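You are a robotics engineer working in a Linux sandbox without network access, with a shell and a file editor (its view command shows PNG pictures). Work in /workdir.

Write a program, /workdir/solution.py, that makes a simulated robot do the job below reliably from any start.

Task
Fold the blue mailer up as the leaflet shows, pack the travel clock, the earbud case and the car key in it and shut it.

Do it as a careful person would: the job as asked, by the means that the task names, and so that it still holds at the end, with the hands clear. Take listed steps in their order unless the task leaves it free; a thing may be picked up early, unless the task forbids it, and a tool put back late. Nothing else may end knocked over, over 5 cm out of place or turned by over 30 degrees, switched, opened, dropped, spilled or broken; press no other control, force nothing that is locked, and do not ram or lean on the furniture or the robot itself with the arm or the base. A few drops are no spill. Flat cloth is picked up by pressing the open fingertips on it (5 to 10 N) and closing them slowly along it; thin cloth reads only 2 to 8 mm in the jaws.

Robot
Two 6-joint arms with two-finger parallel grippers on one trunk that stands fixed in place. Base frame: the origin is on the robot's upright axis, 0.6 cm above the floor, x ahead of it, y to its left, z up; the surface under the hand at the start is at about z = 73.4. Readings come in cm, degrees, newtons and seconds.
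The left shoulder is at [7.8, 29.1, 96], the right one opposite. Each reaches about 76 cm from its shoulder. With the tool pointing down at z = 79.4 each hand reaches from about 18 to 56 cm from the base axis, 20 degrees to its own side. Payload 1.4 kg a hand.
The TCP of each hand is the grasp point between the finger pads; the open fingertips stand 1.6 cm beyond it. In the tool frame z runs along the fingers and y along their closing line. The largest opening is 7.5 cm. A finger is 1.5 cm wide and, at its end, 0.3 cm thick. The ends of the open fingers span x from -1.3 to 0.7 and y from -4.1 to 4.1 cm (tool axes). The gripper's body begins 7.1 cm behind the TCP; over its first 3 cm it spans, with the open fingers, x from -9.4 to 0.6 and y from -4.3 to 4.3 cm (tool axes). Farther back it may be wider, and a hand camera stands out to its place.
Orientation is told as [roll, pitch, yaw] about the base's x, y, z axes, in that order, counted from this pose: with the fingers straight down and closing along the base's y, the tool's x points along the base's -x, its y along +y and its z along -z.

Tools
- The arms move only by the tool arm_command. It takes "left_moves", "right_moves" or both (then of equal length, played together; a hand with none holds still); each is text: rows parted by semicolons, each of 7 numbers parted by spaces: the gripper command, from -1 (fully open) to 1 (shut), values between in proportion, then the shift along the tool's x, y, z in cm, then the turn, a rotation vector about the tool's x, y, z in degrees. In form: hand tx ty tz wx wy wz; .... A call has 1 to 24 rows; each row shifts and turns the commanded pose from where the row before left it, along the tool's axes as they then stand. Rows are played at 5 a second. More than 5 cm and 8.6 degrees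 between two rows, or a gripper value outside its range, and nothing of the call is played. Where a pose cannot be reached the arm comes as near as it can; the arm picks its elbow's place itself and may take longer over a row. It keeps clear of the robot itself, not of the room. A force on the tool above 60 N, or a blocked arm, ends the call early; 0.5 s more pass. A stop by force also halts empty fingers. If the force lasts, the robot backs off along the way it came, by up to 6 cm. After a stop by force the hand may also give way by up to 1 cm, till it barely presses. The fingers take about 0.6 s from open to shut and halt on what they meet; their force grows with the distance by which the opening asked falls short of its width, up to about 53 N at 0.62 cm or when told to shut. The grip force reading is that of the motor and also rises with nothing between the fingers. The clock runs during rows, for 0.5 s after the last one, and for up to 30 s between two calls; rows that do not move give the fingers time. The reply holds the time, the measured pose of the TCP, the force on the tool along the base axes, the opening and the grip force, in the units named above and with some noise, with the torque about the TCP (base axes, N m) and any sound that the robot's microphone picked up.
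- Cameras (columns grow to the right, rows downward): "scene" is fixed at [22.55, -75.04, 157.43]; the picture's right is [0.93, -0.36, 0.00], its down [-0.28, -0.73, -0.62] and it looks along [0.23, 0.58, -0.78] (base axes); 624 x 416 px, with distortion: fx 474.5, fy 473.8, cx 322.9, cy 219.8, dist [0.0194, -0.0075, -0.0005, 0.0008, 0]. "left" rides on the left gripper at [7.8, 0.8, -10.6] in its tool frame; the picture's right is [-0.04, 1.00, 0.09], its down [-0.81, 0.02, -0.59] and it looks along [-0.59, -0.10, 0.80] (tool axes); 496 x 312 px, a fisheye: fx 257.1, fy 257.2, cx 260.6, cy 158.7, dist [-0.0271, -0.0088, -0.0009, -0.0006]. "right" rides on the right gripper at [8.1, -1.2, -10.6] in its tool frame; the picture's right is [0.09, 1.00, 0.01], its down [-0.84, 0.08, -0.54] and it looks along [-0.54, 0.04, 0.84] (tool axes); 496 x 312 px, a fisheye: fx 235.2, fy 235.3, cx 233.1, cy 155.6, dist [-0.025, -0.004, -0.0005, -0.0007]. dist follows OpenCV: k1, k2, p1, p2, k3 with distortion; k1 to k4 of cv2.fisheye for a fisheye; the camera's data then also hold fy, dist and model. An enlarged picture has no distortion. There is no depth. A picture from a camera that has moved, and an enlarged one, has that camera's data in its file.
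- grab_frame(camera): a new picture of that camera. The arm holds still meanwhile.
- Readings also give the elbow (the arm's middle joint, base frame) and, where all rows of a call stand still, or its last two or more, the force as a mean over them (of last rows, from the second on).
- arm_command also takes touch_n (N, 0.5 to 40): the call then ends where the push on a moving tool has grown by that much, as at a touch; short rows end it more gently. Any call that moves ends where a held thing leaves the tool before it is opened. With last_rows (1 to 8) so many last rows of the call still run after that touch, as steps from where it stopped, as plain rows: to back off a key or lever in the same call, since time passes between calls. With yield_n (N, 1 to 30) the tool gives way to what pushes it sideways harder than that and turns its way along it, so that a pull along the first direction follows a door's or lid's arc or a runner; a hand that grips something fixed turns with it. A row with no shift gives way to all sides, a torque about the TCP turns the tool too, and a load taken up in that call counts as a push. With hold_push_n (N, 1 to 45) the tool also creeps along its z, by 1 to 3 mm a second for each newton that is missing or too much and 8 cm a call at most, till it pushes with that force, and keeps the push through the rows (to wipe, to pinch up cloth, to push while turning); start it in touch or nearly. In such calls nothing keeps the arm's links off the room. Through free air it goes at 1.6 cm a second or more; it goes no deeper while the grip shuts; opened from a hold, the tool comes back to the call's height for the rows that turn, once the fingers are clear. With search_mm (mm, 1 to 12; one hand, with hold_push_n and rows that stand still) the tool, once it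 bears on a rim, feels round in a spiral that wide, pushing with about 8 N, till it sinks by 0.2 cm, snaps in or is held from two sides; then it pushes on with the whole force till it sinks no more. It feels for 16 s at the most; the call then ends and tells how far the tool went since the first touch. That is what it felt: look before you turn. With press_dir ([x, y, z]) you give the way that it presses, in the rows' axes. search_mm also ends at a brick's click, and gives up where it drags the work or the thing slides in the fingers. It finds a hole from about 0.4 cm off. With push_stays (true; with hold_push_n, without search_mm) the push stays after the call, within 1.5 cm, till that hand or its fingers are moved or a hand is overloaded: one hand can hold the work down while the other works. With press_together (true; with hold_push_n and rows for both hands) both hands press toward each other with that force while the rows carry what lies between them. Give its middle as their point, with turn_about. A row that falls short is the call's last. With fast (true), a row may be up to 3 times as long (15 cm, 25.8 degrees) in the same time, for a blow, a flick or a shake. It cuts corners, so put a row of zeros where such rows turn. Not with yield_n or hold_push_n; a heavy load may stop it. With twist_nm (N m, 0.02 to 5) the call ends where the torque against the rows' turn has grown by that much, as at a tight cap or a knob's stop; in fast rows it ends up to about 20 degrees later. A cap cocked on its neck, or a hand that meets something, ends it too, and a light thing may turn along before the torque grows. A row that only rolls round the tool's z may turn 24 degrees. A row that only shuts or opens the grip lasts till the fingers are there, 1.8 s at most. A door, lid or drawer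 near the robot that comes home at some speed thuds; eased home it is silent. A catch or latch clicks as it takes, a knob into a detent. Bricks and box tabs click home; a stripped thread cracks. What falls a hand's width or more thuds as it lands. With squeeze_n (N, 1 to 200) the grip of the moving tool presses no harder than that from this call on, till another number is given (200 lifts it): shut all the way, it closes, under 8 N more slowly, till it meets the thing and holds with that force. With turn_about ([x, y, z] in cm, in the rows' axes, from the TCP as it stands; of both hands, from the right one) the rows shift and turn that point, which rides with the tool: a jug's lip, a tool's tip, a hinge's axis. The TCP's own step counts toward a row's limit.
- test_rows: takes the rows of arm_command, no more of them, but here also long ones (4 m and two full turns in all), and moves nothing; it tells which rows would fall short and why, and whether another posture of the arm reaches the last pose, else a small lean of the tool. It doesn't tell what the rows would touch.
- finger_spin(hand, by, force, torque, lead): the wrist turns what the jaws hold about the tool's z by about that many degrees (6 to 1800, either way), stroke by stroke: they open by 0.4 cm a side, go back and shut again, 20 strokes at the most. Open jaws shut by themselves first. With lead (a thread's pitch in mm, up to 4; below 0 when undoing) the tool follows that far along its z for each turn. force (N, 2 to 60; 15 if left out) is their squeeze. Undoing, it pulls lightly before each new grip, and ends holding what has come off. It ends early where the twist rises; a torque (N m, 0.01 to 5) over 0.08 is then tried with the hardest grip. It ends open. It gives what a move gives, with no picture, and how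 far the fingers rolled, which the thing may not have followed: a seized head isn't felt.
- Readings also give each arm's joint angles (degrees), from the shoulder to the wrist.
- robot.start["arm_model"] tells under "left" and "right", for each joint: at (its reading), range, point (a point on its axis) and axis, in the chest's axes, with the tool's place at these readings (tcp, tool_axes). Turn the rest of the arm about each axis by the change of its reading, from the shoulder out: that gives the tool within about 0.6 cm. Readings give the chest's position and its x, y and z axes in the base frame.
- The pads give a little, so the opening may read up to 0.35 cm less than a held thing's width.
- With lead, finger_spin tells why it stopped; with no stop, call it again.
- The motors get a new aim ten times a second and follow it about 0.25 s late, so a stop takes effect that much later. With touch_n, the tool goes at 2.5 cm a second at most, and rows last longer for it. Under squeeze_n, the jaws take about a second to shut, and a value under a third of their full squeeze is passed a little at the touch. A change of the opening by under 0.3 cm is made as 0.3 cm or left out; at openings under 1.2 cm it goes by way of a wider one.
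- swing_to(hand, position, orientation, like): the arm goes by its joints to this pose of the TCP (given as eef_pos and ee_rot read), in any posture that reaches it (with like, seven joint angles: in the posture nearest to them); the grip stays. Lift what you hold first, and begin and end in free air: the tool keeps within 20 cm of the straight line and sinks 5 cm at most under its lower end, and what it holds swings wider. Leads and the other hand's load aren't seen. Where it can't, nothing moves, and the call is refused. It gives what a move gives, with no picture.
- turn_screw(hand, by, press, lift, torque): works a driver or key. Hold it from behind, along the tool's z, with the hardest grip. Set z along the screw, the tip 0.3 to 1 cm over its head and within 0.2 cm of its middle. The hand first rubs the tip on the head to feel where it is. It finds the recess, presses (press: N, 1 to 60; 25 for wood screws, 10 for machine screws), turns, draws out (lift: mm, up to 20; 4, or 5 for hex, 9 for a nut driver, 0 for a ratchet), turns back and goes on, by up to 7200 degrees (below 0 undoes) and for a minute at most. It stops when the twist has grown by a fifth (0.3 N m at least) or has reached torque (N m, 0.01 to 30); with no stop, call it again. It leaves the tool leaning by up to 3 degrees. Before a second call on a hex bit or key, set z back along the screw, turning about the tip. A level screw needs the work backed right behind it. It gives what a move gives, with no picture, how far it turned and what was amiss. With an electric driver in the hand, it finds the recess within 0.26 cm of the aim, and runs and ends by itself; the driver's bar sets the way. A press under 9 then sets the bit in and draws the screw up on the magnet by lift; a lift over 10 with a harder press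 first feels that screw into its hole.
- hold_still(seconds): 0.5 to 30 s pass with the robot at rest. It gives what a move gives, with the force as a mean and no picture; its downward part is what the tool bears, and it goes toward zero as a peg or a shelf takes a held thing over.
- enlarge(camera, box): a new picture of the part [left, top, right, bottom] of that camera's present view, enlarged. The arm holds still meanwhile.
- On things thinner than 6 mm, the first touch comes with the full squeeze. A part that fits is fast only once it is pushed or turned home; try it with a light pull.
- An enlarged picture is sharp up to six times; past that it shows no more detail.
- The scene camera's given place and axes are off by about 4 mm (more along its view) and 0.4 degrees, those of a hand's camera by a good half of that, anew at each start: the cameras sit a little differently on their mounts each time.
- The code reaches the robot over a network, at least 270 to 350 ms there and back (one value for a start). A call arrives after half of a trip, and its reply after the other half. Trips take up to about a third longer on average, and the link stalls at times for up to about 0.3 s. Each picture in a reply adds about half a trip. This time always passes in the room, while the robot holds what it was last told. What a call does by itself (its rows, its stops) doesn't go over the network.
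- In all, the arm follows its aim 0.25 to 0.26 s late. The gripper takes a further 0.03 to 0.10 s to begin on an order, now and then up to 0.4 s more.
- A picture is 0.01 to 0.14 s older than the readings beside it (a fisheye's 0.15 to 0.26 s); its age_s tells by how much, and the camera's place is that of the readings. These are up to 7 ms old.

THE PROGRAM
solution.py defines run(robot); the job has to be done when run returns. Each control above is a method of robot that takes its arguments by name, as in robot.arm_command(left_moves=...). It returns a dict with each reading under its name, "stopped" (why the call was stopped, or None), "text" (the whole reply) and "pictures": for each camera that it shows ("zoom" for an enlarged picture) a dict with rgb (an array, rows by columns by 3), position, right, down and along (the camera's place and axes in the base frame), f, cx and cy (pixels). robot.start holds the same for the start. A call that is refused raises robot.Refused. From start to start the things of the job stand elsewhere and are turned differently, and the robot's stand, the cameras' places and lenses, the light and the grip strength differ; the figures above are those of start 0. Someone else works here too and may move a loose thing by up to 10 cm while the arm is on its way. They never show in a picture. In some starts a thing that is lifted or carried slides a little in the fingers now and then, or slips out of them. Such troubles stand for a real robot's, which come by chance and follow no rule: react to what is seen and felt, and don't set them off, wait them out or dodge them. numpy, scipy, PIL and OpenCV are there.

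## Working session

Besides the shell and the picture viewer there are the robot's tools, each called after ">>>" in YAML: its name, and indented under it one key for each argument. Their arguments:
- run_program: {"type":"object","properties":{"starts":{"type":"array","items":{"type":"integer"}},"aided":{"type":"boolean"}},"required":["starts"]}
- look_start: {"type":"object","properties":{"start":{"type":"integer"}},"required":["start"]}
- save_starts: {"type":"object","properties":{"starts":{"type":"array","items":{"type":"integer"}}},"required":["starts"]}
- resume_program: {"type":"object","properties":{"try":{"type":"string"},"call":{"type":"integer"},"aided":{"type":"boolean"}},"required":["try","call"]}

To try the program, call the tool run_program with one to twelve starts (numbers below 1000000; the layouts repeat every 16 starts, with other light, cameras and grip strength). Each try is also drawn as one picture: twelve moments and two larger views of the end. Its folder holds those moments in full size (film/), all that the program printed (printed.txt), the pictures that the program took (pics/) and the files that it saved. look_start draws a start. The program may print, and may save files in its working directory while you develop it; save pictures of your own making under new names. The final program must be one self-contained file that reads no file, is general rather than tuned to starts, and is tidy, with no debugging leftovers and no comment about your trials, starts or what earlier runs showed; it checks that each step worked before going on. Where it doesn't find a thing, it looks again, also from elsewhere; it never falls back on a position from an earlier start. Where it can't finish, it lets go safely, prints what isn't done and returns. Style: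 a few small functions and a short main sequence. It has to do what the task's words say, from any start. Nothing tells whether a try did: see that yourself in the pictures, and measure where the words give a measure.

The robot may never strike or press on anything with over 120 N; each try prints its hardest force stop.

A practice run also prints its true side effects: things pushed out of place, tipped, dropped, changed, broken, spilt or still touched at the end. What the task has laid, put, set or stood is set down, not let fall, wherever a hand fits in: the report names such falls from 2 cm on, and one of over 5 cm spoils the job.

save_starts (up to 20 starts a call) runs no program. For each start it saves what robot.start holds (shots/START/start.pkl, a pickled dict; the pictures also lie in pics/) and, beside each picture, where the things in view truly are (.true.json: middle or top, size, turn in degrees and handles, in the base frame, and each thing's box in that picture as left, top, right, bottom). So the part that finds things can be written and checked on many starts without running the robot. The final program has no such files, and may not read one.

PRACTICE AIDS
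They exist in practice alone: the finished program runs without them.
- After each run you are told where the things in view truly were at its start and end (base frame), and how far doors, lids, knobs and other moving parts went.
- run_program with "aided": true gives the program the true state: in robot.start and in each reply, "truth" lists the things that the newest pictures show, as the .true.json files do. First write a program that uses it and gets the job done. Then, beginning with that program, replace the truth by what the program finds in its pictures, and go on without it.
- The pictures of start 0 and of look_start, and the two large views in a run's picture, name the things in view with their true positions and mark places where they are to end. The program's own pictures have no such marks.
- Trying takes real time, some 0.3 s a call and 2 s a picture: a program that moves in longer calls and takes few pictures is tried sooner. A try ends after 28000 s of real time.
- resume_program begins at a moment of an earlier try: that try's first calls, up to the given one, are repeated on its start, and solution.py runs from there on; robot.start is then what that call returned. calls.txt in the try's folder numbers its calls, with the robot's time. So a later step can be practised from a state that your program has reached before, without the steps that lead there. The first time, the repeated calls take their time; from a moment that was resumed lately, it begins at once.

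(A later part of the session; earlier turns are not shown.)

View /workdir/pics/a.png

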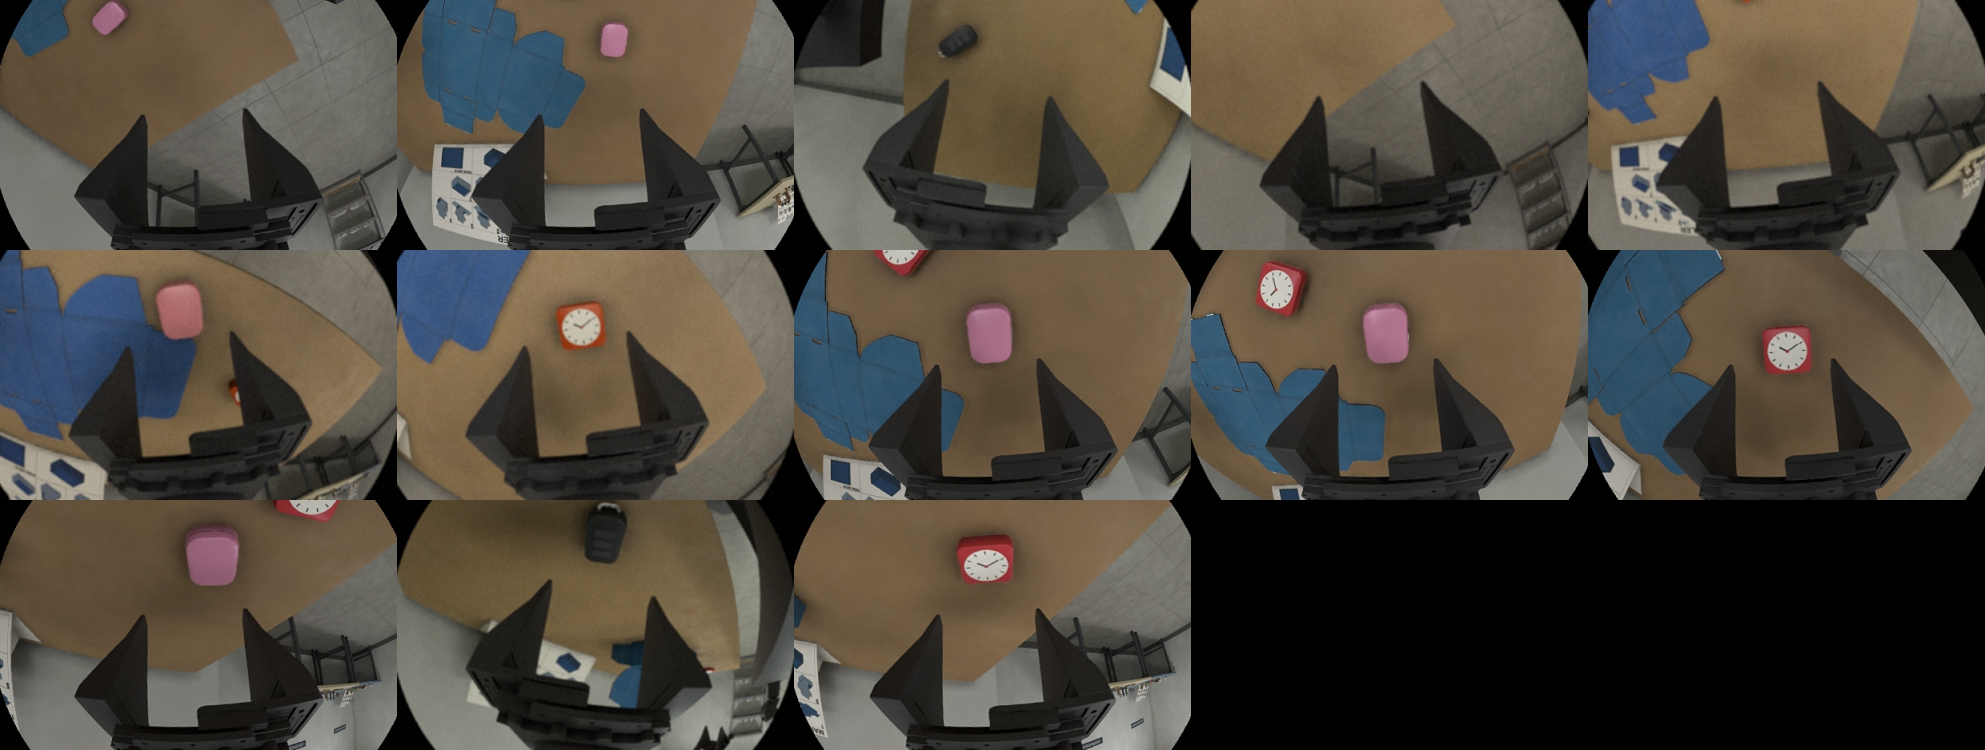

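```bash
cd /workdir; ls; wc -l src/* dev/*.py; cat src/0_head.py src/1_arm.py
```

```text
dev
pics
runs
shots
solution.py
src
start0
    87 src/0_head.py
   235 src/1_arm.py
    87 src/2_mailer.py
   139 src/3_camera.py
   118 src/4_fit.py
   173 src/5_cell.py
    98 src/6_survey.py
   312 src/7_fold.py
   209 src/8_pack.py
    90 src/9_main.py
    22 dev/L.py
    27 dev/V.py
    35 dev/base0.py
    13 dev/build.py
    21 dev/dry.py
    43 dev/dry2.py
    19 dev/e1.py
    24 dev/e2.py
    24 dev/ed.py
    75 dev/exp.py
    26 dev/fitflat.py
   102 dev/h2.py
   175 dev/hooks.py
    77 dev/kin.py
     9 dev/mock.py
    84 dev/model.py
    10 dev/mont.py
   308 dev/ops.py
    32 dev/opt.py
    71 dev/phys.py
    16 dev/pr.py
    53 dev/sim.py
    17 dev/sv.py
    13 dev/t.py
     1 dev/th8.py
    44 dev/util.py
    23 dev/vb.py
    15 dev/vs.py
  2927 total
"""Fold the blue mailer, pack the clock, the earbud case and the key in it, and shut it.

Lengths are in cm, angles in degrees, forces in N. Poses are 4 x 4 matrices. The mailer's frame has its origin in
the middle of its base, u along the front wall, v toward the lid and z up. The folding steps are written for a
left hand 'l' and a right hand 'r'; with Cell.mirrored set they are played as their mirror image.
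"""
from collections import namedtuple
from itertools import product

import cv2
import numpy as np
from scipy.ndimage import map_coordinates
from scipy.optimize import least_squares
from scipy.spatial import cKDTree
from scipy.spatial.transform import Rotation


class Stuck(Exception):
    """A step did not go as planned."""


# ---------------------------------------------------------------- geometry

MIRROR_X = np.diag([-1., 1, 1, 1])
MIRROR_Y = np.diag([1., -1, 1, 1])


def cs(angle):
    return np.array([np.cos(np.radians(angle)), np.sin(np.radians(angle))])


def unit(v):
    return np.asarray(v, float) / (np.linalg.norm(v, axis=-1, keepdims=True) + 1e-12)


def pose(place=(0, 0, 0), turn=(0, 0, 0)):
    T = np.eye(4)
    T[:3, :3], T[:3, 3] = cv2.Rodrigues(np.radians(np.asarray(turn, float)))[0], place
    return T


def about(point, turn):
    T = pose(point, turn)
    T[:3, 3] -= T[:3, :3] @ point
    return T


def looking(eye, target):
    """A frame at the eye with its z toward the target and its y level."""
    ray = unit(np.subtract(target, eye))
    T = pose(eye)
    T[:3, 1], T[:3, 2] = unit(np.cross([0, 0, 1], ray)), ray
    T[:3, 0] = np.cross(T[:3, 1], ray)
    return T


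def inv(T):
    return np.linalg.inv(T)


def apply(T, points):
    return np.asarray(points, float) @ T[:3, :3].T + T[:3, 3]


def yaw_of(T):
    return np.degrees(np.arctan2(T[1, 0], T[0, 0]))


def numbers(T):
    """The shift and the rotation vector of a pose."""
    return np.concatenate([T[:3, 3], Rotation.from_matrix(T[:3, :3]).as_rotvec(degrees=True)])


def change(A, B):
    """The shift and the turn that lead from A to B, in the outer axes."""
    return np.concatenate([B[:3, 3] - A[:3, 3], numbers(B @ inv(A))[3:]])


def changed(A, by):
    return pose(by[:3]) @ about(A[:3, 3], by[3:]) @ A


def distance(A, B):
    """How far and by what angle two poses are apart."""
    return np.linalg.norm(change(A, B).reshape(2, 3), axis=1)


# ---------------------------------------------------------------- the arm's model

HANDS = ('left', 'right')
SIDE = {'left': 1, 'right': -1}
DOWN = np.diag([-1., 1, -1, 1])
TIP = np.array([-.3, 0, 1.6])
LOWEST, HIGHEST = np.array([[-148, -88, 22, -88, 2, -118], [173, 118, 175, 88, 178, 118]])
STIFFNESS = np.array([206, 226, 257, 11, 11, 8.4])  # of the joints, N m per radian
# The left arm at the joint angles REST: axes, points on them, the links' masses and their centres, the tool.
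REST = np.array([0, 0, 90, 90, 90, 0])
AXES = np.array([[0., 0, -1], [0, 1, 0], [0, 1, 0], [0, 1, 0], [1, 0, 0], [0, 0, 1]])
PIVOTS = np.array([[6, 30, 96], [8, 30, 96], [8, 30, 122.4], [32.5, 30, 128.4], [32.5, 30, 121], [32.5, 30, 121]])
MASSES = np.array([0, 1.4, 1, .45, .4, .6])
CENTRES = np.array([[6, 30, 96], [8, 30, 109], [20, 30, 127], [35, 30, 122], [32.5, 30, 118], [32, 30, 113]])
TOOL = pose([28.11, 30, 104.37]) @ DOWN
# Balls that fill the arm: (link, x, y, z, radius) at REST, and (finger, x, y, z, radius) in the tool's frame.
ARM_BALLS = np.array([(4, 32.5, 30, 121, 3.8), (3, 39.3, 30, 121, 4), (3, 32.5, 30, 128.4, 4.2)]
                     + [(2, x, 30, 128.4, 3.6) for x in (27, 22, 17, 12)])
TOOL_BALLS = np.array([(f, x, f * y, z, r) for f in (-1, 1) for x, y, z, r in
                       [(-.3, 0, 1, .6), (-1.2, .3, -.5, 1.3), (-2, .7, -2.8, 2), (-2, 1.3, -5.3, 2.2), (-6.5, 1.3, -5.5, 2.4)]]
                      + [(0, x, y, -7.7, 2.6) for x in (-1.5, -7.4) for y in (-2.3, 2.3)]
                      + [(0, -4.4, 0, -11, 3.2), (0, 3, 0, -12, 1), (0, 8.4, 0, -11.7, 2.2)])
RADII = np.r_[TOOL_BALLS[:, 4], ARM_BALLS[:, 4]]


def joints(hand, T):
    """The joint angles that give this pose of the tool."""
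    if hand == 'right':
        T = MIRROR_Y @ T @ MIRROR_Y
    x, y, z, place = T[:3].T
    wrist = place - 16.63 * z - 4.39 * x - PIVOTS[0]
    swing = np.arctan2(wrist[1], wrist[0])
    out, side = np.array([np.cos(swing), np.sin(swing), 0]), np.array([-np.sin(swing), np.cos(swing), 0])
    pitch = np.arctan2(z @ out, z[2]) % (2 * np.pi)
    fifth = out * np.cos(pitch) - [0, 0, np.sin(pitch)]
    far, up = wrist @ out - 2 - 7.4 * np.sin(pitch), wrist[2] - 7.4 * np.cos(pitch)
    cosine = (far ** 2 + up ** 2 - 26.4 ** 2 - 25.22 ** 2) / (2 * 26.4 * 25.22)
    bend = np.arccos(np.clip(cosine, -1, 1)) - max(cosine - 1, 0)
    shoulder = np.arctan2(far, up) - np.arctan2(25.22 * np.sin(bend), 26.4 + 25.22 * np.cos(bend))
    elbow = bend + np.arctan2(6, 24.5)
    return np.degrees([-swing, shoulder, elbow, pitch - shoulder - elbow, np.arccos(np.clip(-z @ side, -1, 1)),
                       np.arctan2(fifth @ y, fifth @ x)])


def links(q):
    """How each link of the left arm has moved from REST."""
    moves = [np.eye(4)]
    for axis, pivot, angle in zip(AXES, PIVOTS, q - REST):
        moves.append(moves[-1] @ about(pivot, axis * angle))
    return np.array(moves[1:])


def carried(moves, points):
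    return np.einsum('nij,nj->ni', moves[:, :3, :3], points) + moves[:, :3, 3]


def tool_pose(hand, q):
    T = links(q)[-1] @ TOOL
    return MIRROR_Y @ T @ MIRROR_Y if hand == 'right' else T


def true_pose(hand, read, error):
    """Where the tool truly is. error holds the joints' offsets, their sag under load and the shoulder's offset."""
    q = joints(hand, read)
    moves = links(q)
    pivots, beyond = carried(moves, PIVOTS), np.triu(MASSES)
    axes = carried(moves, PIVOTS + AXES) - pivots
    lever = beyond @ carried(moves, CENTRES) - beyond.sum(1)[:, None] * pivots
    load = .0981 * (lever[:, 0] * axes[:, 1] - lever[:, 1] * axes[:, 0])
    return pose(error[12:15]) @ about([30, 0, 80], error[15:18]) @ tool_pose(hand, q + error[:6] + error[6:12] * load) \
        @ inv(tool_pose(hand, q)) @ read


def pressing(hand, T, force):
    """The pose to command so that the soft joints press with this force when the fingertip is held at T."""
    if not np.any(force):
        return T
    q = joints(hand, T)
    A = tool_pose(hand, q)
    levers = np.array([apply(tool_pose(hand, q + .1 * d), TIP) - apply(A, TIP) for d in np.eye(6)]) / np.radians(10)
    return tool_pose(hand, q + np.degrees(levers @ force / STIFFNESS)) @ inv(A) @ T


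def margin(hand, T, offsets=0):
    q = joints(hand, T) - offsets
    return min((q - LOWEST).min(), (HIGHEST - q).min())


def eased(hand, T, need=3):
    """T, tilted about the fingertip as far as the joints' limits ask for."""
    for _ in range(16):
        now, tip = margin(hand, T), apply(T, TIP)
        if now >= need:
            break
        slope = np.array([margin(hand, about(tip, turn) @ T) - now for turn in np.eye(3) * .2]) / .2
        T = about(tip, unit(slope) * min(1.5, (need + .2 - now) / (np.linalg.norm(slope) + 1e-6))) @ T
    return T


def balls(hand, T, gap):
    arm = carried(links(joints(hand, T))[ARM_BALLS[:, 0].astype(int)], ARM_BALLS[:, 1:4]) * [1, SIDE[hand], 1]
    return np.vstack([apply(T, TOOL_BALLS[:, 1:4] + TOOL_BALLS[:, :1] * [0, gap / 2, 0]), arm])


def room_to_chest(B):
    plate = np.linalg.norm(np.maximum(np.abs(B - [3, 0, 81.5]) - [14, 41, 3.5], 0), axis=1)
    shoulder = np.hypot(np.maximum(np.hypot(B[:, 0] - 6, np.abs(B[:, 1]) - 30) - 5.5, 0), np.maximum(B[:, 2] - 100, 0))
    return (np.minimum(plate, shoulder) - RADII).min()


def room_between(A, B):
    return (np.linalg.norm(A[:, None] - B, axis=2) - RADII - RADII[:, None]).min()


def between(hand, A, B, step, turn):
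    """Poses on the way from A to B. Through a wide turn the tool goes round the way that the joints do."""
    by, (far, angle) = change(A, B), distance(A, B)
    count = max(1, int(np.ceil(max(far / step, angle / turn))))
    shares = np.arange(1, count + 1) / count
    if angle < 40:
        return [changed(A, s * by) for s in shares]
    first, last, way = joints(hand, A), joints(hand, B), [A]
    for s in np.linspace(0, 1, count * 4 // 3 + 1)[1:-1]:
        T = tool_pose(hand, first + s * (last - first))
        T[:3, 3] = A[:3, 3] + s * by[:3]
        way += between(hand, way[-1], T, step, turn)
    return way[1:] + between(hand, way[-1], B, step, turn)


# ---------------------------------------------------------------- moving the arms

Key = namedtuple('Key', 'pose gap push', defaults=(0, (0, 0, 0)))


def key(point, lean=(0, 0), head=-90, gap=0, finger=0, push=(0, 0, 0)):
    """A pose by its fingertips' place (finger +-1: one finger's), the tool's lean and the way its camera stands out."""
    T = pose(point, [-lean[1], lean[0], 0]) @ pose(turn=[0, 0, head + 180]) @ DOWN
    return Key(T @ pose(-TIP - [0, finger * gap / 2, 0]), gap, push)


def on(T, k):
    return k._replace(pose=T @ k.pose)


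def shifted(k, *by):
    return on(pose(by), k)


def opened(k, gap):
    return Key(k.pose, gap)


def drawn_back(k, by):
    return Key(k.pose @ pose([0, 0, -by]), k.gap)


class Arms:
    """Both arms, told and read in true poses of the base frame."""

    def __init__(self, robot):
        self.robot, self.reply, self.heard = robot, robot.start, ''
        self.aim = {h: Key(self.read(h), min(7.5, self.gap(h))) for h in HANDS}
        self.error = {'left': np.zeros(24), 'right': np.zeros(24), 'scene': np.zeros(6)}
        self.trim = {h: np.zeros(6) for h in HANDS}

    def read(self, hand):
        turn = Rotation.from_euler('xyz', self.reply[hand + '_ee_rot'], degrees=True).as_rotvec(degrees=True)
        return pose(self.reply[hand + '_eef_pos'], turn) @ DOWN

    def pose(self, hand):
        return true_pose(hand, self.read(hand), self.error[hand])

    def gap(self, hand):
        return max(0., self.reply[hand + '_finger_gap'])

    def command(self, hand, k):
        T = k.pose
        for _ in range(3):
            T = T @ inv(true_pose(hand, T, self.error[hand])) @ k.pose
        return eased(hand, changed(pressing(hand, T, k.push), self.trim[hand]))

    def plan(self, hand, keys, step, turn):
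        rows = [self.aim[hand]]
        for k in keys:
            way = between(hand, rows[-1].pose, self.command(hand, k), step, turn)
            rows += map(Key, [eased(hand, T) for T in way], np.linspace(rows[-1].gap, k.gap, len(way) + 1)[1:])
        if min(margin(hand, row.pose) for row in rows[1:]) < 0:
            raise Stuck('a pose is out of reach')
        return rows[1:]

    def move(self, paths, step=3, turn=8, wait=0, **options):
        """Lead each hand through its list of keys. Returns whether a touch that was asked for ended the move."""
        plans = {h: self.plan(h, keys, step, turn) for h, keys in paths.items()}
        todo = [{h: rows[min(i, len(rows) - 1)] for h, rows in plans.items()} for i in range(max(map(len, plans.values())) + wait)]
        while todo:
            todo = self.play(todo, options)
            stopped = self.reply['stopped'] or ''
            if 'as was asked' in stopped:
                return True
            if 'out of reach' in self.reply['text'] or stopped and 'left the tool' not in stopped:
                raise Stuck(stopped or 'the arm fell short')
        return False

    def sync(self, hand):
        """In free air the tool rests at its commanded pose; bring the record of that pose in line with it."""
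        off = change(self.aim[hand].pose, self.read(hand))
        share = 1 if (np.abs(off) > np.repeat([.5, 1.3], 3)).any() else .2
        self.aim[hand] = Key(changed(self.aim[hand].pose, share * off), self.aim[hand].gap)

    def play(self, todo, options):
        """Send as many rows as one call takes, and return those that are still to be played."""
        rows = [self.aim]
        for row in todo:
            last = rows[-1]
            count = int(max((distance(last[h].pose, k.pose) / [4.9, 8.5]).max() for h, k in row.items())) + 1
            rows += [{h: Key(changed(last[h].pose, change(last[h].pose, k.pose) * (i + 1) / count), k.gap) for h, k in row.items()}
                     for i in range(count)]
        done = min(24, len(rows) - 1)
        moves = {h + '_moves': '; '.join(row_text(a[h], b[h]) for a, b in zip(rows[:done], rows[1:])) for h in todo[0]}
        self.reply = self.robot.arm_command(**moves, **options)
        self.heard += self.reply.get('heard') or ''
        if not self.reply['stopped'] and 'out of reach' not in self.reply['text']:
            self.aim = {**self.aim, **rows[done]}
            return rows[done + 1:]
        told = self.reply['text'].partition('stopped in row ')[2].split()
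        if told and told[0].isdigit():
            done = min(done, int(told[0]))
        self.aim = {**self.aim, **{h: Key(self.read(h), k.gap) for h, k in rows[done].items()}}
        return rows[done:]


def row_text(a, b):
    return ' '.join('%.4f' % v for v in (np.clip(1 - b.gap / 3.75, -1, 1), *numbers(inv(a.pose) @ b.pose)))
```

```bash
cd /workdir; cat src/2_mailer.py src/3_camera.py src/4_fit.py
```

```text
# ---------------------------------------------------------------- the mailer's model

Panel = namedtuple('Panel', 'parent pivot axis corners')


def cut_blank():
    """The panels of the flat blank. The names of the paired ones end in + or -, after the sign of their u."""
    def both(half):
        return np.array(half + [(-u, v) for u, v in half[::-1]])

    panels = {'base': Panel(None, (0, 0), (0, 0), both([(9.83, -5.9), (9.83, 5.9)])),
              'front': Panel('base', (0, -5.9), (-1, 0), both([(9.48, -12.19), (9.48, -5.9)])),
              'back': Panel('base', (0, 5.9), (1, 0), both([(9.48, 5.9), (9.48, 12.21)])),
              'lid': Panel('back', (0, 12.21), (1, 0), both([(8.72, 12.21), (8.72, 23.67)])),
              'flap': Panel('lid', (0, 23.67), (1, 0), both([(8.26, 23.67), (8.26, 27.3), (7.97, 28.35), (7.1, 29.18), (6.05, 29.43)]))}
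    ear = np.array([(9.48, 6.24), (14.6, 6.24), (15.03, 6.66), (15.03, 10.44), (12.5, 11.84), (9.48, 12)])
    wing = [(8.69, 12.54), (9.6, 12.67), (10.6, 13.08), (11.7, 13.95), (13, 15.45), (14.14, 17.38), (14.14, 21.15), (8.69, 23.03)]
    for sign, s in (('+', 1), ('-', -1)):
        for name, parent, corners in (
                ('front ear', 'front', ear[::-1] * [1, -1]), ('back ear', 'back', ear), ('wing', 'lid', wing),
                ('outer', 'base', [(9.83, -6.06), (16.12, -6.06), (16.12, 6.06), (9.83, 6.06)]),
                ('top', 'outer' + sign, [(16.12, -5.66), (16.82, -5.63), (16.82, 5.63), (16.12, 5.66)]),
                ('inner', 'top' + sign, [(16.82, -5.63), (22.96, -5.32), (22.96, 5.32), (16.82, 5.63)])):
            panels[name + sign] = Panel(parent, (s * corners[0][0], 0), (0, -s), (np.array(corners) * [s, 1])[::s])
    return panels


def rim_of(corners, spacing):
    """Points along a polygon, each with its outward normal."""
    points, normals = [], []
    for a, b in zip(corners, np.roll(corners, -1, 0)):
        count = max(1, round(np.linalg.norm(b - a) / spacing))
        points += [[*(a + (b - a) * (i + .5) / count), 0] for i in range(count)]
        normals += [unit([b[1] - a[1], a[0] - b[0], 0])] * count
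    return np.array(points), np.array(normals)


def outside(corners, points):
    """How far points lie outside a convex polygon; negative within it."""
    normals = unit((np.roll(corners, -1, 0) - corners)[:, ::-1] * [1, -1])
    return (points[..., :2] @ normals.T - (corners * normals).sum(1)).max(-1)


def outline_of(panels):
    points, normals = map(np.vstack, zip(*[rim_of(p.corners, .4) for p in panels]))
    free = np.min([outside(p.corners, points + d * normals) for p in panels for d in (.2, .9)], 0) > .1
    return points[free], normals[free]


def fill_of(corners):
    grid = np.array(list(product(range(-23, 24), range(-12, 30), [0])))
    return np.vstack([grid[outside(corners, grid) < -.3], rim_of(corners, 1)[0]])


def turn_of(panel):
    """The parts of a hinge's turn that go with 1, with its angle's cosine and with its sine."""
    none, quarter, half = [about([*panel.pivot, 0], np.array([*panel.axis, 0]) * angle) for angle in (0, 90, 180)]
    return np.dstack([none + half, none - half, 2 * quarter - none - half]) / 2


PANELS = cut_blank()
HINGES = list(PANELS)[1:]
TURNS = {name: turn_of(PANELS[name]) for name in HINGES}
OUTLINE, OUTWARD = outline_of(PANELS.values())
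FILL = {name: fill_of(p.corners) for name, p in PANELS.items()}


def folded(angles):
    """Where the angles of the hinges, in their order, take the panels."""
    frames = {'base': np.eye(4)}
    for name, angle in zip(HINGES, np.radians(angles)):
        frames[name] = frames[PANELS[name].parent] @ (TURNS[name] @ [1, np.cos(angle), np.sin(angle)])
    return np.array(list(frames.values()))


def fold(name, angles):
    return folded([angles.get(hinge, 0) for hinge in HINGES])[list(PANELS).index(name)]


def spot(name, angles, *point):
    """A point of the flat blank after folding; angles lists those of the hinges from the base out to its panel."""
    chain = [name]
    while len(chain) < len(angles):
        chain.insert(0, PANELS[chain[0]].parent)
    return apply(fold(name, dict(zip(chain, angles))), point)


# ---------------------------------------------------------------- pictures

def given_pose(data):
    axes = np.transpose([data[k] for k in ('right', 'down', 'along')])
    return pose(data['position'], Rotation.from_matrix(axes).as_rotvec(degrees=True))


class Picture:
    """A picture with its lens, and the readings of the arms as it was taken."""

    def __init__(self, arms, camera, box=None):
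        reply = arms.robot.grab_frame(camera=camera) if box is None else arms.robot.enlarge(camera=camera, box=box)
        self.camera, self.data = camera, reply['pictures'][camera if box is None else 'zoom']
        self.hands = {h: Key(arms.read(h), arms.gap(h)) for h in HANDS}
        self.given = given_pose(self.data)
        self.pose = self.placed(arms.error[camera])

    def placed(self, error):
        """The camera's true pose, given the errors of its arm and of its mount."""
        T = self.given @ pose(error[-6:-3], error[-3:])
        if self.camera == 'scene':
            return T
        read = self.hands[self.camera].pose
        return true_pose(self.camera, read, error) @ inv(read) @ T

    def pixels(self, points, camera_pose=None):
        d = self.data
        x, y, z = np.moveaxis(apply(inv(self.pose if camera_pose is None else camera_pose), points), -1, 0)
        if d.get('model') == 'fisheye':
            off = np.hypot(x, y) + 1e-9
            angle = np.minimum(np.arctan2(off, z), 1.5)
            gain = angle * np.polyval([*d['dist'][::-1], 1], angle ** 2) / off
        else:
            z = np.maximum(z, .1)
            square, (k1, k2) = np.minimum((x * x + y * y) / z ** 2, 1), d.get('dist', (0, 0))[:2]
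            gain = (1 + k1 * square + k2 * square ** 2) / z
        return np.stack([d['cx'] + d['f'] * gain * x, d['cy'] + d.get('fy', d['f']) * gain * y], -1)

    def colours(self, blur=.7):
        return cv2.GaussianBlur(self.data['rgb'].astype(np.float32), (0, 0), blur)


def blueness(rgb):
    return (rgb[..., 2] - rgb[..., 0]) / (rgb[..., 2] + rgb[..., 0] + 20)


def against_table(rgb):
    """Each pixel's brightness and hue relative to the table, which is taken to be the warmest wide area in view."""
    blue, shown = blueness(rgb), (blueness(rgb) < .1) & (rgb.max(-1) > 30)
    table = np.median(rgb[shown & (blue <= np.quantile(blue[shown], .35))], 0) if shown.any() else 255
    logs = np.log((rgb + 8) / (table + 8))
    return logs.mean(-1), logs - logs.mean(-1, keepdims=True)


def like_table(rgb):
    light, hue = against_table(rgb)
    return np.hypot(np.linalg.norm(hue, axis=-1) / .11, np.maximum(light / .45, -light / .8)) < 1


def sample(image, pixels):
    return map_coordinates(image, [pixels[..., 1], pixels[..., 0]], order=1)


def laid_on(picture, plane, half, scale):
    """The picture laid on a plane, rows along the plane's x and columns along its y; black where it shows nothing."""
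    xs, ys = [np.arange(-h * scale, h * scale + 1) / scale for h in half]
    pixels = picture.pixels(apply(plane, np.stack(np.broadcast_arrays(xs[:, None], ys, 0), -1))).astype(np.float32)
    return cv2.remap(picture.colours(), pixels, None, cv2.INTER_LINEAR)


# ---------------------------------------------------------------- the flat blank as a calibration target

ERROR_SIZES = np.r_[[2] * 6, .3, .3, .3, 1, 1, 1, [1] * 6, [.2] * 6]


def find_blank(pictures, z):
    """The rough pose of the flat blank, or None: its shape is slid over what is blue as seen from above."""
    middle, half = np.array([40, 0]), np.array([60, 90])
    maps = [laid_on(p, pose([*middle, z]), half, 1) for p in pictures]
    card, table = sum(blueness(rgb) > .2 for rgb in maps), sum(map(like_table, maps))
    votes = (card - table) / np.maximum(1, card + table)
    found = []
    for yaw in range(-180, 180, 3):
        shape = np.zeros((63, 63), np.float32)
        for p in PANELS.values():
            corners = p.corners @ pose(turn=[0, 0, yaw])[:2, :2].T + 31
            cv2.fillConvexPoly(shape, np.int32(corners[:, ::-1] * 16), 1, shift=4)
        match = cv2.matchTemplate(votes.astype(np.float32), shape, cv2.TM_CCORR) / shape.sum()
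        found.append((match.max(), yaw, *np.unravel_index(match.argmax(), match.shape)))
    match, yaw, *cell = max(found)
    return pose([*(middle - half + cell + 31), z], [0, 0, yaw]) if match > .45 else None


def sight_blank(picture, blank, reaches):
    """The camera's pose in the blank's frame from the blank's outline, and weights that tell how sure it is; or None."""
    rgb, camera, points = picture.colours(), inv(blank) @ picture.pose, OUTLINE + [0, 0, .15]
    planes = blueness(rgb), rgb[..., 0], rgb[..., 1]
    for reach in reaches:
        at = picture.pixels(points, camera)
        across = unit((picture.pixels(points + .1 * np.cross([0, 0, 1], OUTWARD), camera) - at)[:, ::-1] * [-1, 1])
        steps = np.arange(-reach - 2, reach + 2.1, .25)
        blue, red, green = [sample(plane, at[:, None] + steps[:, None] * across[:, None]) for plane in planes]
        drop = (blue[:, 5:-11] - blue[:, 11:-5]) * (blue[:, :-16] > .1) * (blue[:, 16:] < .04) * (red[:, 16:] > .85 * green[:, :-16])
        seen = drop.max(1) > .08
        if seen.sum() < 70:
            return None
        edge = at + steps[8:-8][drop.argmax(1)][:, None] * across

        def misses(x):
            off = picture.pixels(points[seen], camera @ pose(x[:3], x[3:])) - edge[seen]
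            return np.r_[(off * across[seen]).sum(1), x * reach / 30]
        fit = least_squares(misses, np.zeros(6), loss='soft_l1', f_scale=reach / 6, max_nfev=8)
        camera = camera @ pose(fit.x[:3], fit.x[3:])
    if np.median(np.abs(fit.fun)) > .6:
        return None
    spread = 3 * inv(fit.jac.T @ fit.jac) + np.diag([.04] * 3 + [.12] * 3) ** 2
    return camera, inv(np.linalg.cholesky(spread))


def fit_errors(arms, pictures, blank, reaches):
    """Set the errors of arms and cameras so that all pictures agree. Returns the blank's pose and the share that do."""
    sights = [(p, *s) for p in pictures if (s := sight_blank(p, blank, reaches))]

    def parts(x):
        return {'left': x[:24], 'right': x[24:48], 'scene': x[48:54]}, blank @ pose(x[54:57], [0, 0, x[57]])

    def misses(x):
        error, M = parts(x)
        return np.r_[np.ravel([weights @ numbers(inv(M @ camera) @ p.placed(error[p.camera])) for p, camera, weights in sights]),
                     x / np.r_[ERROR_SIZES, ERROR_SIZES, .4, .4, .8, .4, .4, .4, 5, 5, 2, 10]]
    x = np.r_[arms.error['left'], arms.error['right'], arms.error['scene'], 0, 0, 0, 0]
    slopes = (np.array([misses(x + .01 * d) for d in np.eye(58)]) - misses(x)).T / .01
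    fit = least_squares(misses, x, lambda _: slopes.copy(), loss='soft_l1', f_scale=2, max_nfev=30)
    arms.error, blank = parts(fit.x)
    for p in pictures:
        p.pose = p.placed(arms.error[p.camera])
    return blank, (np.abs(fit.fun[:-58]).reshape(-1, 6).max(1) < 6).sum() / len(pictures)




# ---------------------------------------------------------------- the mailer's state from pictures

RINGS = [np.vstack([np.linspace([*a, 0], [*b, 0], int(np.linalg.norm(b - a) / 1.6) + 1, endpoint=False)
                    for a, b in zip(p.corners, np.roll(p.corners, -1, 0))]) for p in PANELS.values()]
RING_ENDS = np.cumsum([0] + [len(ring) for ring in RINGS])
OWNER = np.repeat(np.arange(len(RINGS)), np.diff(RING_ENDS))
FOLLOWER = np.concatenate([np.roll(np.arange(a, b), -1) for a, b in zip(RING_ENDS, RING_ENDS[1:])])
WITHIN = np.array([outside(p.corners, np.dstack(np.mgrid[-128:128, -128:128] + .5) / 4) < 0 for p in PANELS.values()])
SWINGS = {'front': (0, 105), 'back': (0, 110), 'lid': (-35, 95), 'flap': (-10, 115), 'front ear': (-60, 120), 'back ear': (-90, 120),
          'wing': (-30, 125), 'outer': (0, 91), 'top': (0, 100), 'inner': (-5, 125)}
# A state is the mailer's x, y and yaw, followed by the angles of its hinges.
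STATE = ['x', 'y', 'yaw'] + HINGES
LEAST, MOST = np.transpose([SWINGS.get(name.rstrip('+-'), (-999, 999)) for name in STATE])


def state_of(box, angles):
    return np.array([*box[:2, 3], yaw_of(box), *map(angles.get, HINGES)])


class Evidence:
    """Pictures, all turned toward the mailer and brought to one scale, against which a state can be scored."""
    SCALE, HALF = 5, 40

    def __init__(self, pictures, middle, level):
        self.level, self.eyes = level, np.array([p.pose[:3, 3] for p in pictures])
        self.lenses, self.blue, self.edges = map(np.array, zip(*[self.study(p, middle) for p in pictures]))

    def study(self, picture, middle):
        """The projection, how much each pixel speaks for card, and the edges there with their angles doubled."""
        T = looking(picture.pose[:3, 3], middle)
        far = np.linalg.norm(middle - T[:3, 3])
        lens = np.array([[0, far, self.HALF], [far, 0, self.HALF], [0, 0, 1 / self.SCALE]]) * self.SCALE @ inv(T)[:3]
        rgb = laid_on(picture, T @ pose([0, 0, far]), [self.HALF] * 2, self.SCALE)
        blue, hidden = blueness(rgb), np.uint8((rgb.max(2) < 12) | (picture.camera == 'scene'))
        for hand, k in picture.hands.items():
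            for (x, y, z), radius in zip(apply(lens, balls(hand, k.pose, k.gap)), RADII):
                if z > radius + 2:
                    cv2.circle(hidden, (int(x / z), int(y / z)), int((1.3 * radius / z + .04) * far * self.SCALE), 1, -1)
        hidden = (hidden > 0) & (blue < .14) & ~like_table(rgb)
        logs = np.log(rgb + 15)
        edges = ((cv2.Sobel(logs, -1, 0, 1) - 1j * cv2.Sobel(logs, -1, 1, 0)) ** 2).mean(2)
        near = np.ones((5, 5))
        edges *= cv2.dilate(np.uint8(blue > .15), near) * cv2.erode(cv2.medianBlur(np.uint8(~hidden), 7), near) / (np.abs(edges) + .12)
        edges = cv2.GaussianBlur(np.dstack([edges.real, edges.imag]), (0, 0), 1) @ np.complex64([1, 1j])
        return lens, np.clip((blue - .13) / .12, -1, 1) * ~hidden, edges

    def share(self, state):
        """The share of all that is blue which a state accounts for."""
        return self.score(state, False) * self.SCALE ** 2 / (self.blue.clip(0).sum() + 2000)

    def score(self, state, sharp=True):
        """How well a state explains the pictures, in square centimetres of card."""
        frames = pose([*state[:2], self.level], [0, 0, state[2]]) @ folded(state[3:])
        points = carried(frames[OWNER], np.vstack(RINGS))
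        eyes = (self.eyes - frames[:, None, :3, 3]) @ frames[:, :3, :3]
        faces = points + .15 * np.sign(eyes[OWNER, :, 2].T)[..., None] * frames[OWNER, :3, 2]
        seen = faces @ self.lenses[:, :, :3].swapaxes(1, 2) + self.lenses[:, None, :, 3]
        pixels, total = seen[..., :2] / np.maximum(seen[..., 2:], 3), 0
        for blue, corners in zip(self.blue, np.int32(pixels * 16)):
            card = np.zeros(blue.shape, np.uint8)
            for a, b in zip(RING_ENDS, RING_ENDS[1:]):
                cv2.fillConvexPoly(card, corners[a:b], 1, shift=4)
            total += cv2.mean(blue, card)[0] * cv2.countNonZero(card) / self.SCALE ** 2
        if not sharp:
            return total
        middles = np.float32(((points + points[FOLLOWER]) / 2 - frames[:, None, :3, 3]) @ frames[:, :3, :3])
        (u, v, z), (eye_u, eye_v, eye_z) = middles.transpose(2, 0, 1)[:, :, None], np.float32(eyes).transpose(2, 0, 1)[..., None]
        share = z / (z - eye_z + 1e-6)
        cells = [np.uint8(np.clip(4 * (a + share * (b - a)) + 128, 0, 255)) for a, b in ((u, eye_u), (v, eye_v))]
        covered = (WITHIN[np.arange(len(frames))[:, None, None], cells[0], cells[1]] & (z * np.sign(eye_z) < -.2)).any(0)
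        columns, rows = np.int32(np.clip((pixels + pixels[:, FOLLOWER]) / 2 + .5, 0, 2 * self.HALF * self.SCALE)).transpose(2, 0, 1)
        strokes = (pixels[:, FOLLOWER] - pixels) @ [1, -1j]
        along = (self.edges[np.arange(len(rows))[:, None], rows, columns] * strokes ** 2).real / (np.abs(strokes) + .1)
        return total + ((along - .2 * np.abs(strokes)) * ~covered).sum() / self.SCALE


def climb(merit, state, ways, sizes):
    """Go uphill from a state, by ever smaller steps along the given ways."""
    best = merit(state)
    for size, way, sign in product(sizes, ways, (1, -1)):
        while (value := merit(trial := np.clip(state + sign * size * way, LEAST, MOST))) > best:
            state, best = trial, value
    return state


def fit_state(evidence, before, expected):
    """The state that best explains the pictures. What they do not show is taken to be as it was, or as expected."""
    def merit(state, sharp=True):
        off = np.minimum(np.abs(state - before), np.abs(state - expected)) / np.r_[1, 1, 4, [12] * len(HINGES)]
        return evidence.score(state, sharp) - 3 * np.log1p(off ** 2).sum()

    def slid(state):
        return climb(lambda s: merit(s, False), state, slides, (4, 2, 2, 1, 1, .5))

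    def loose(state):
        locked = [s for s in '+-' if state @ (axis['outer' + s] + axis['top' + s] + axis['inner' + s]) > 255]
        return [h for h in HINGES if 'top' not in h and not (h[-1] in locked and ('ear' in h or 'inner' in h))]

    def tuned(state, *sizes):
        chains = [(a, b) for a, b in (('back', 'lid'), ('lid', 'flap'), ('outer+', 'inner+'), ('outer-', 'inner-')) if b in loose(state)]
        return climb(merit, state, slides + [10 * axis[h] for h in loose(state)] + [10 * (axis[a] - 1.6 * axis[b]) for a, b in chains], sizes)
    axis = dict(zip(STATE, np.eye(len(STATE))))
    slides = [axis['x'], axis['y'], 4 * axis['yaw']]
    starts = [expected, before, slid(expected), slid(before)]
    if max(map(evidence.share, starts)) < .7:
        starts.append(max((slid(expected + by @ np.array(slides)) for by in product((-10, 0, 10), repeat=3)), key=evidence.share))
    state = max((tuned(s, .5, .25) for s in starts), key=merit)
    for _ in range(3):
        start = state
        for h in loose(state):
            trials = [state + (angle - state @ axis[h]) * axis[h] for angle in range(*SWINGS[h.rstrip('+-')], 7)]
            state = max([state] + [climb(merit, s, [axis[h]], [2.5]) for s in sorted(trials, key=merit)[-2:]], key=merit)
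        state = tuned(state, .3, .15)
        if np.abs(state - start).max() < 10:
            break
    return tuned(state, .1, .05)
```

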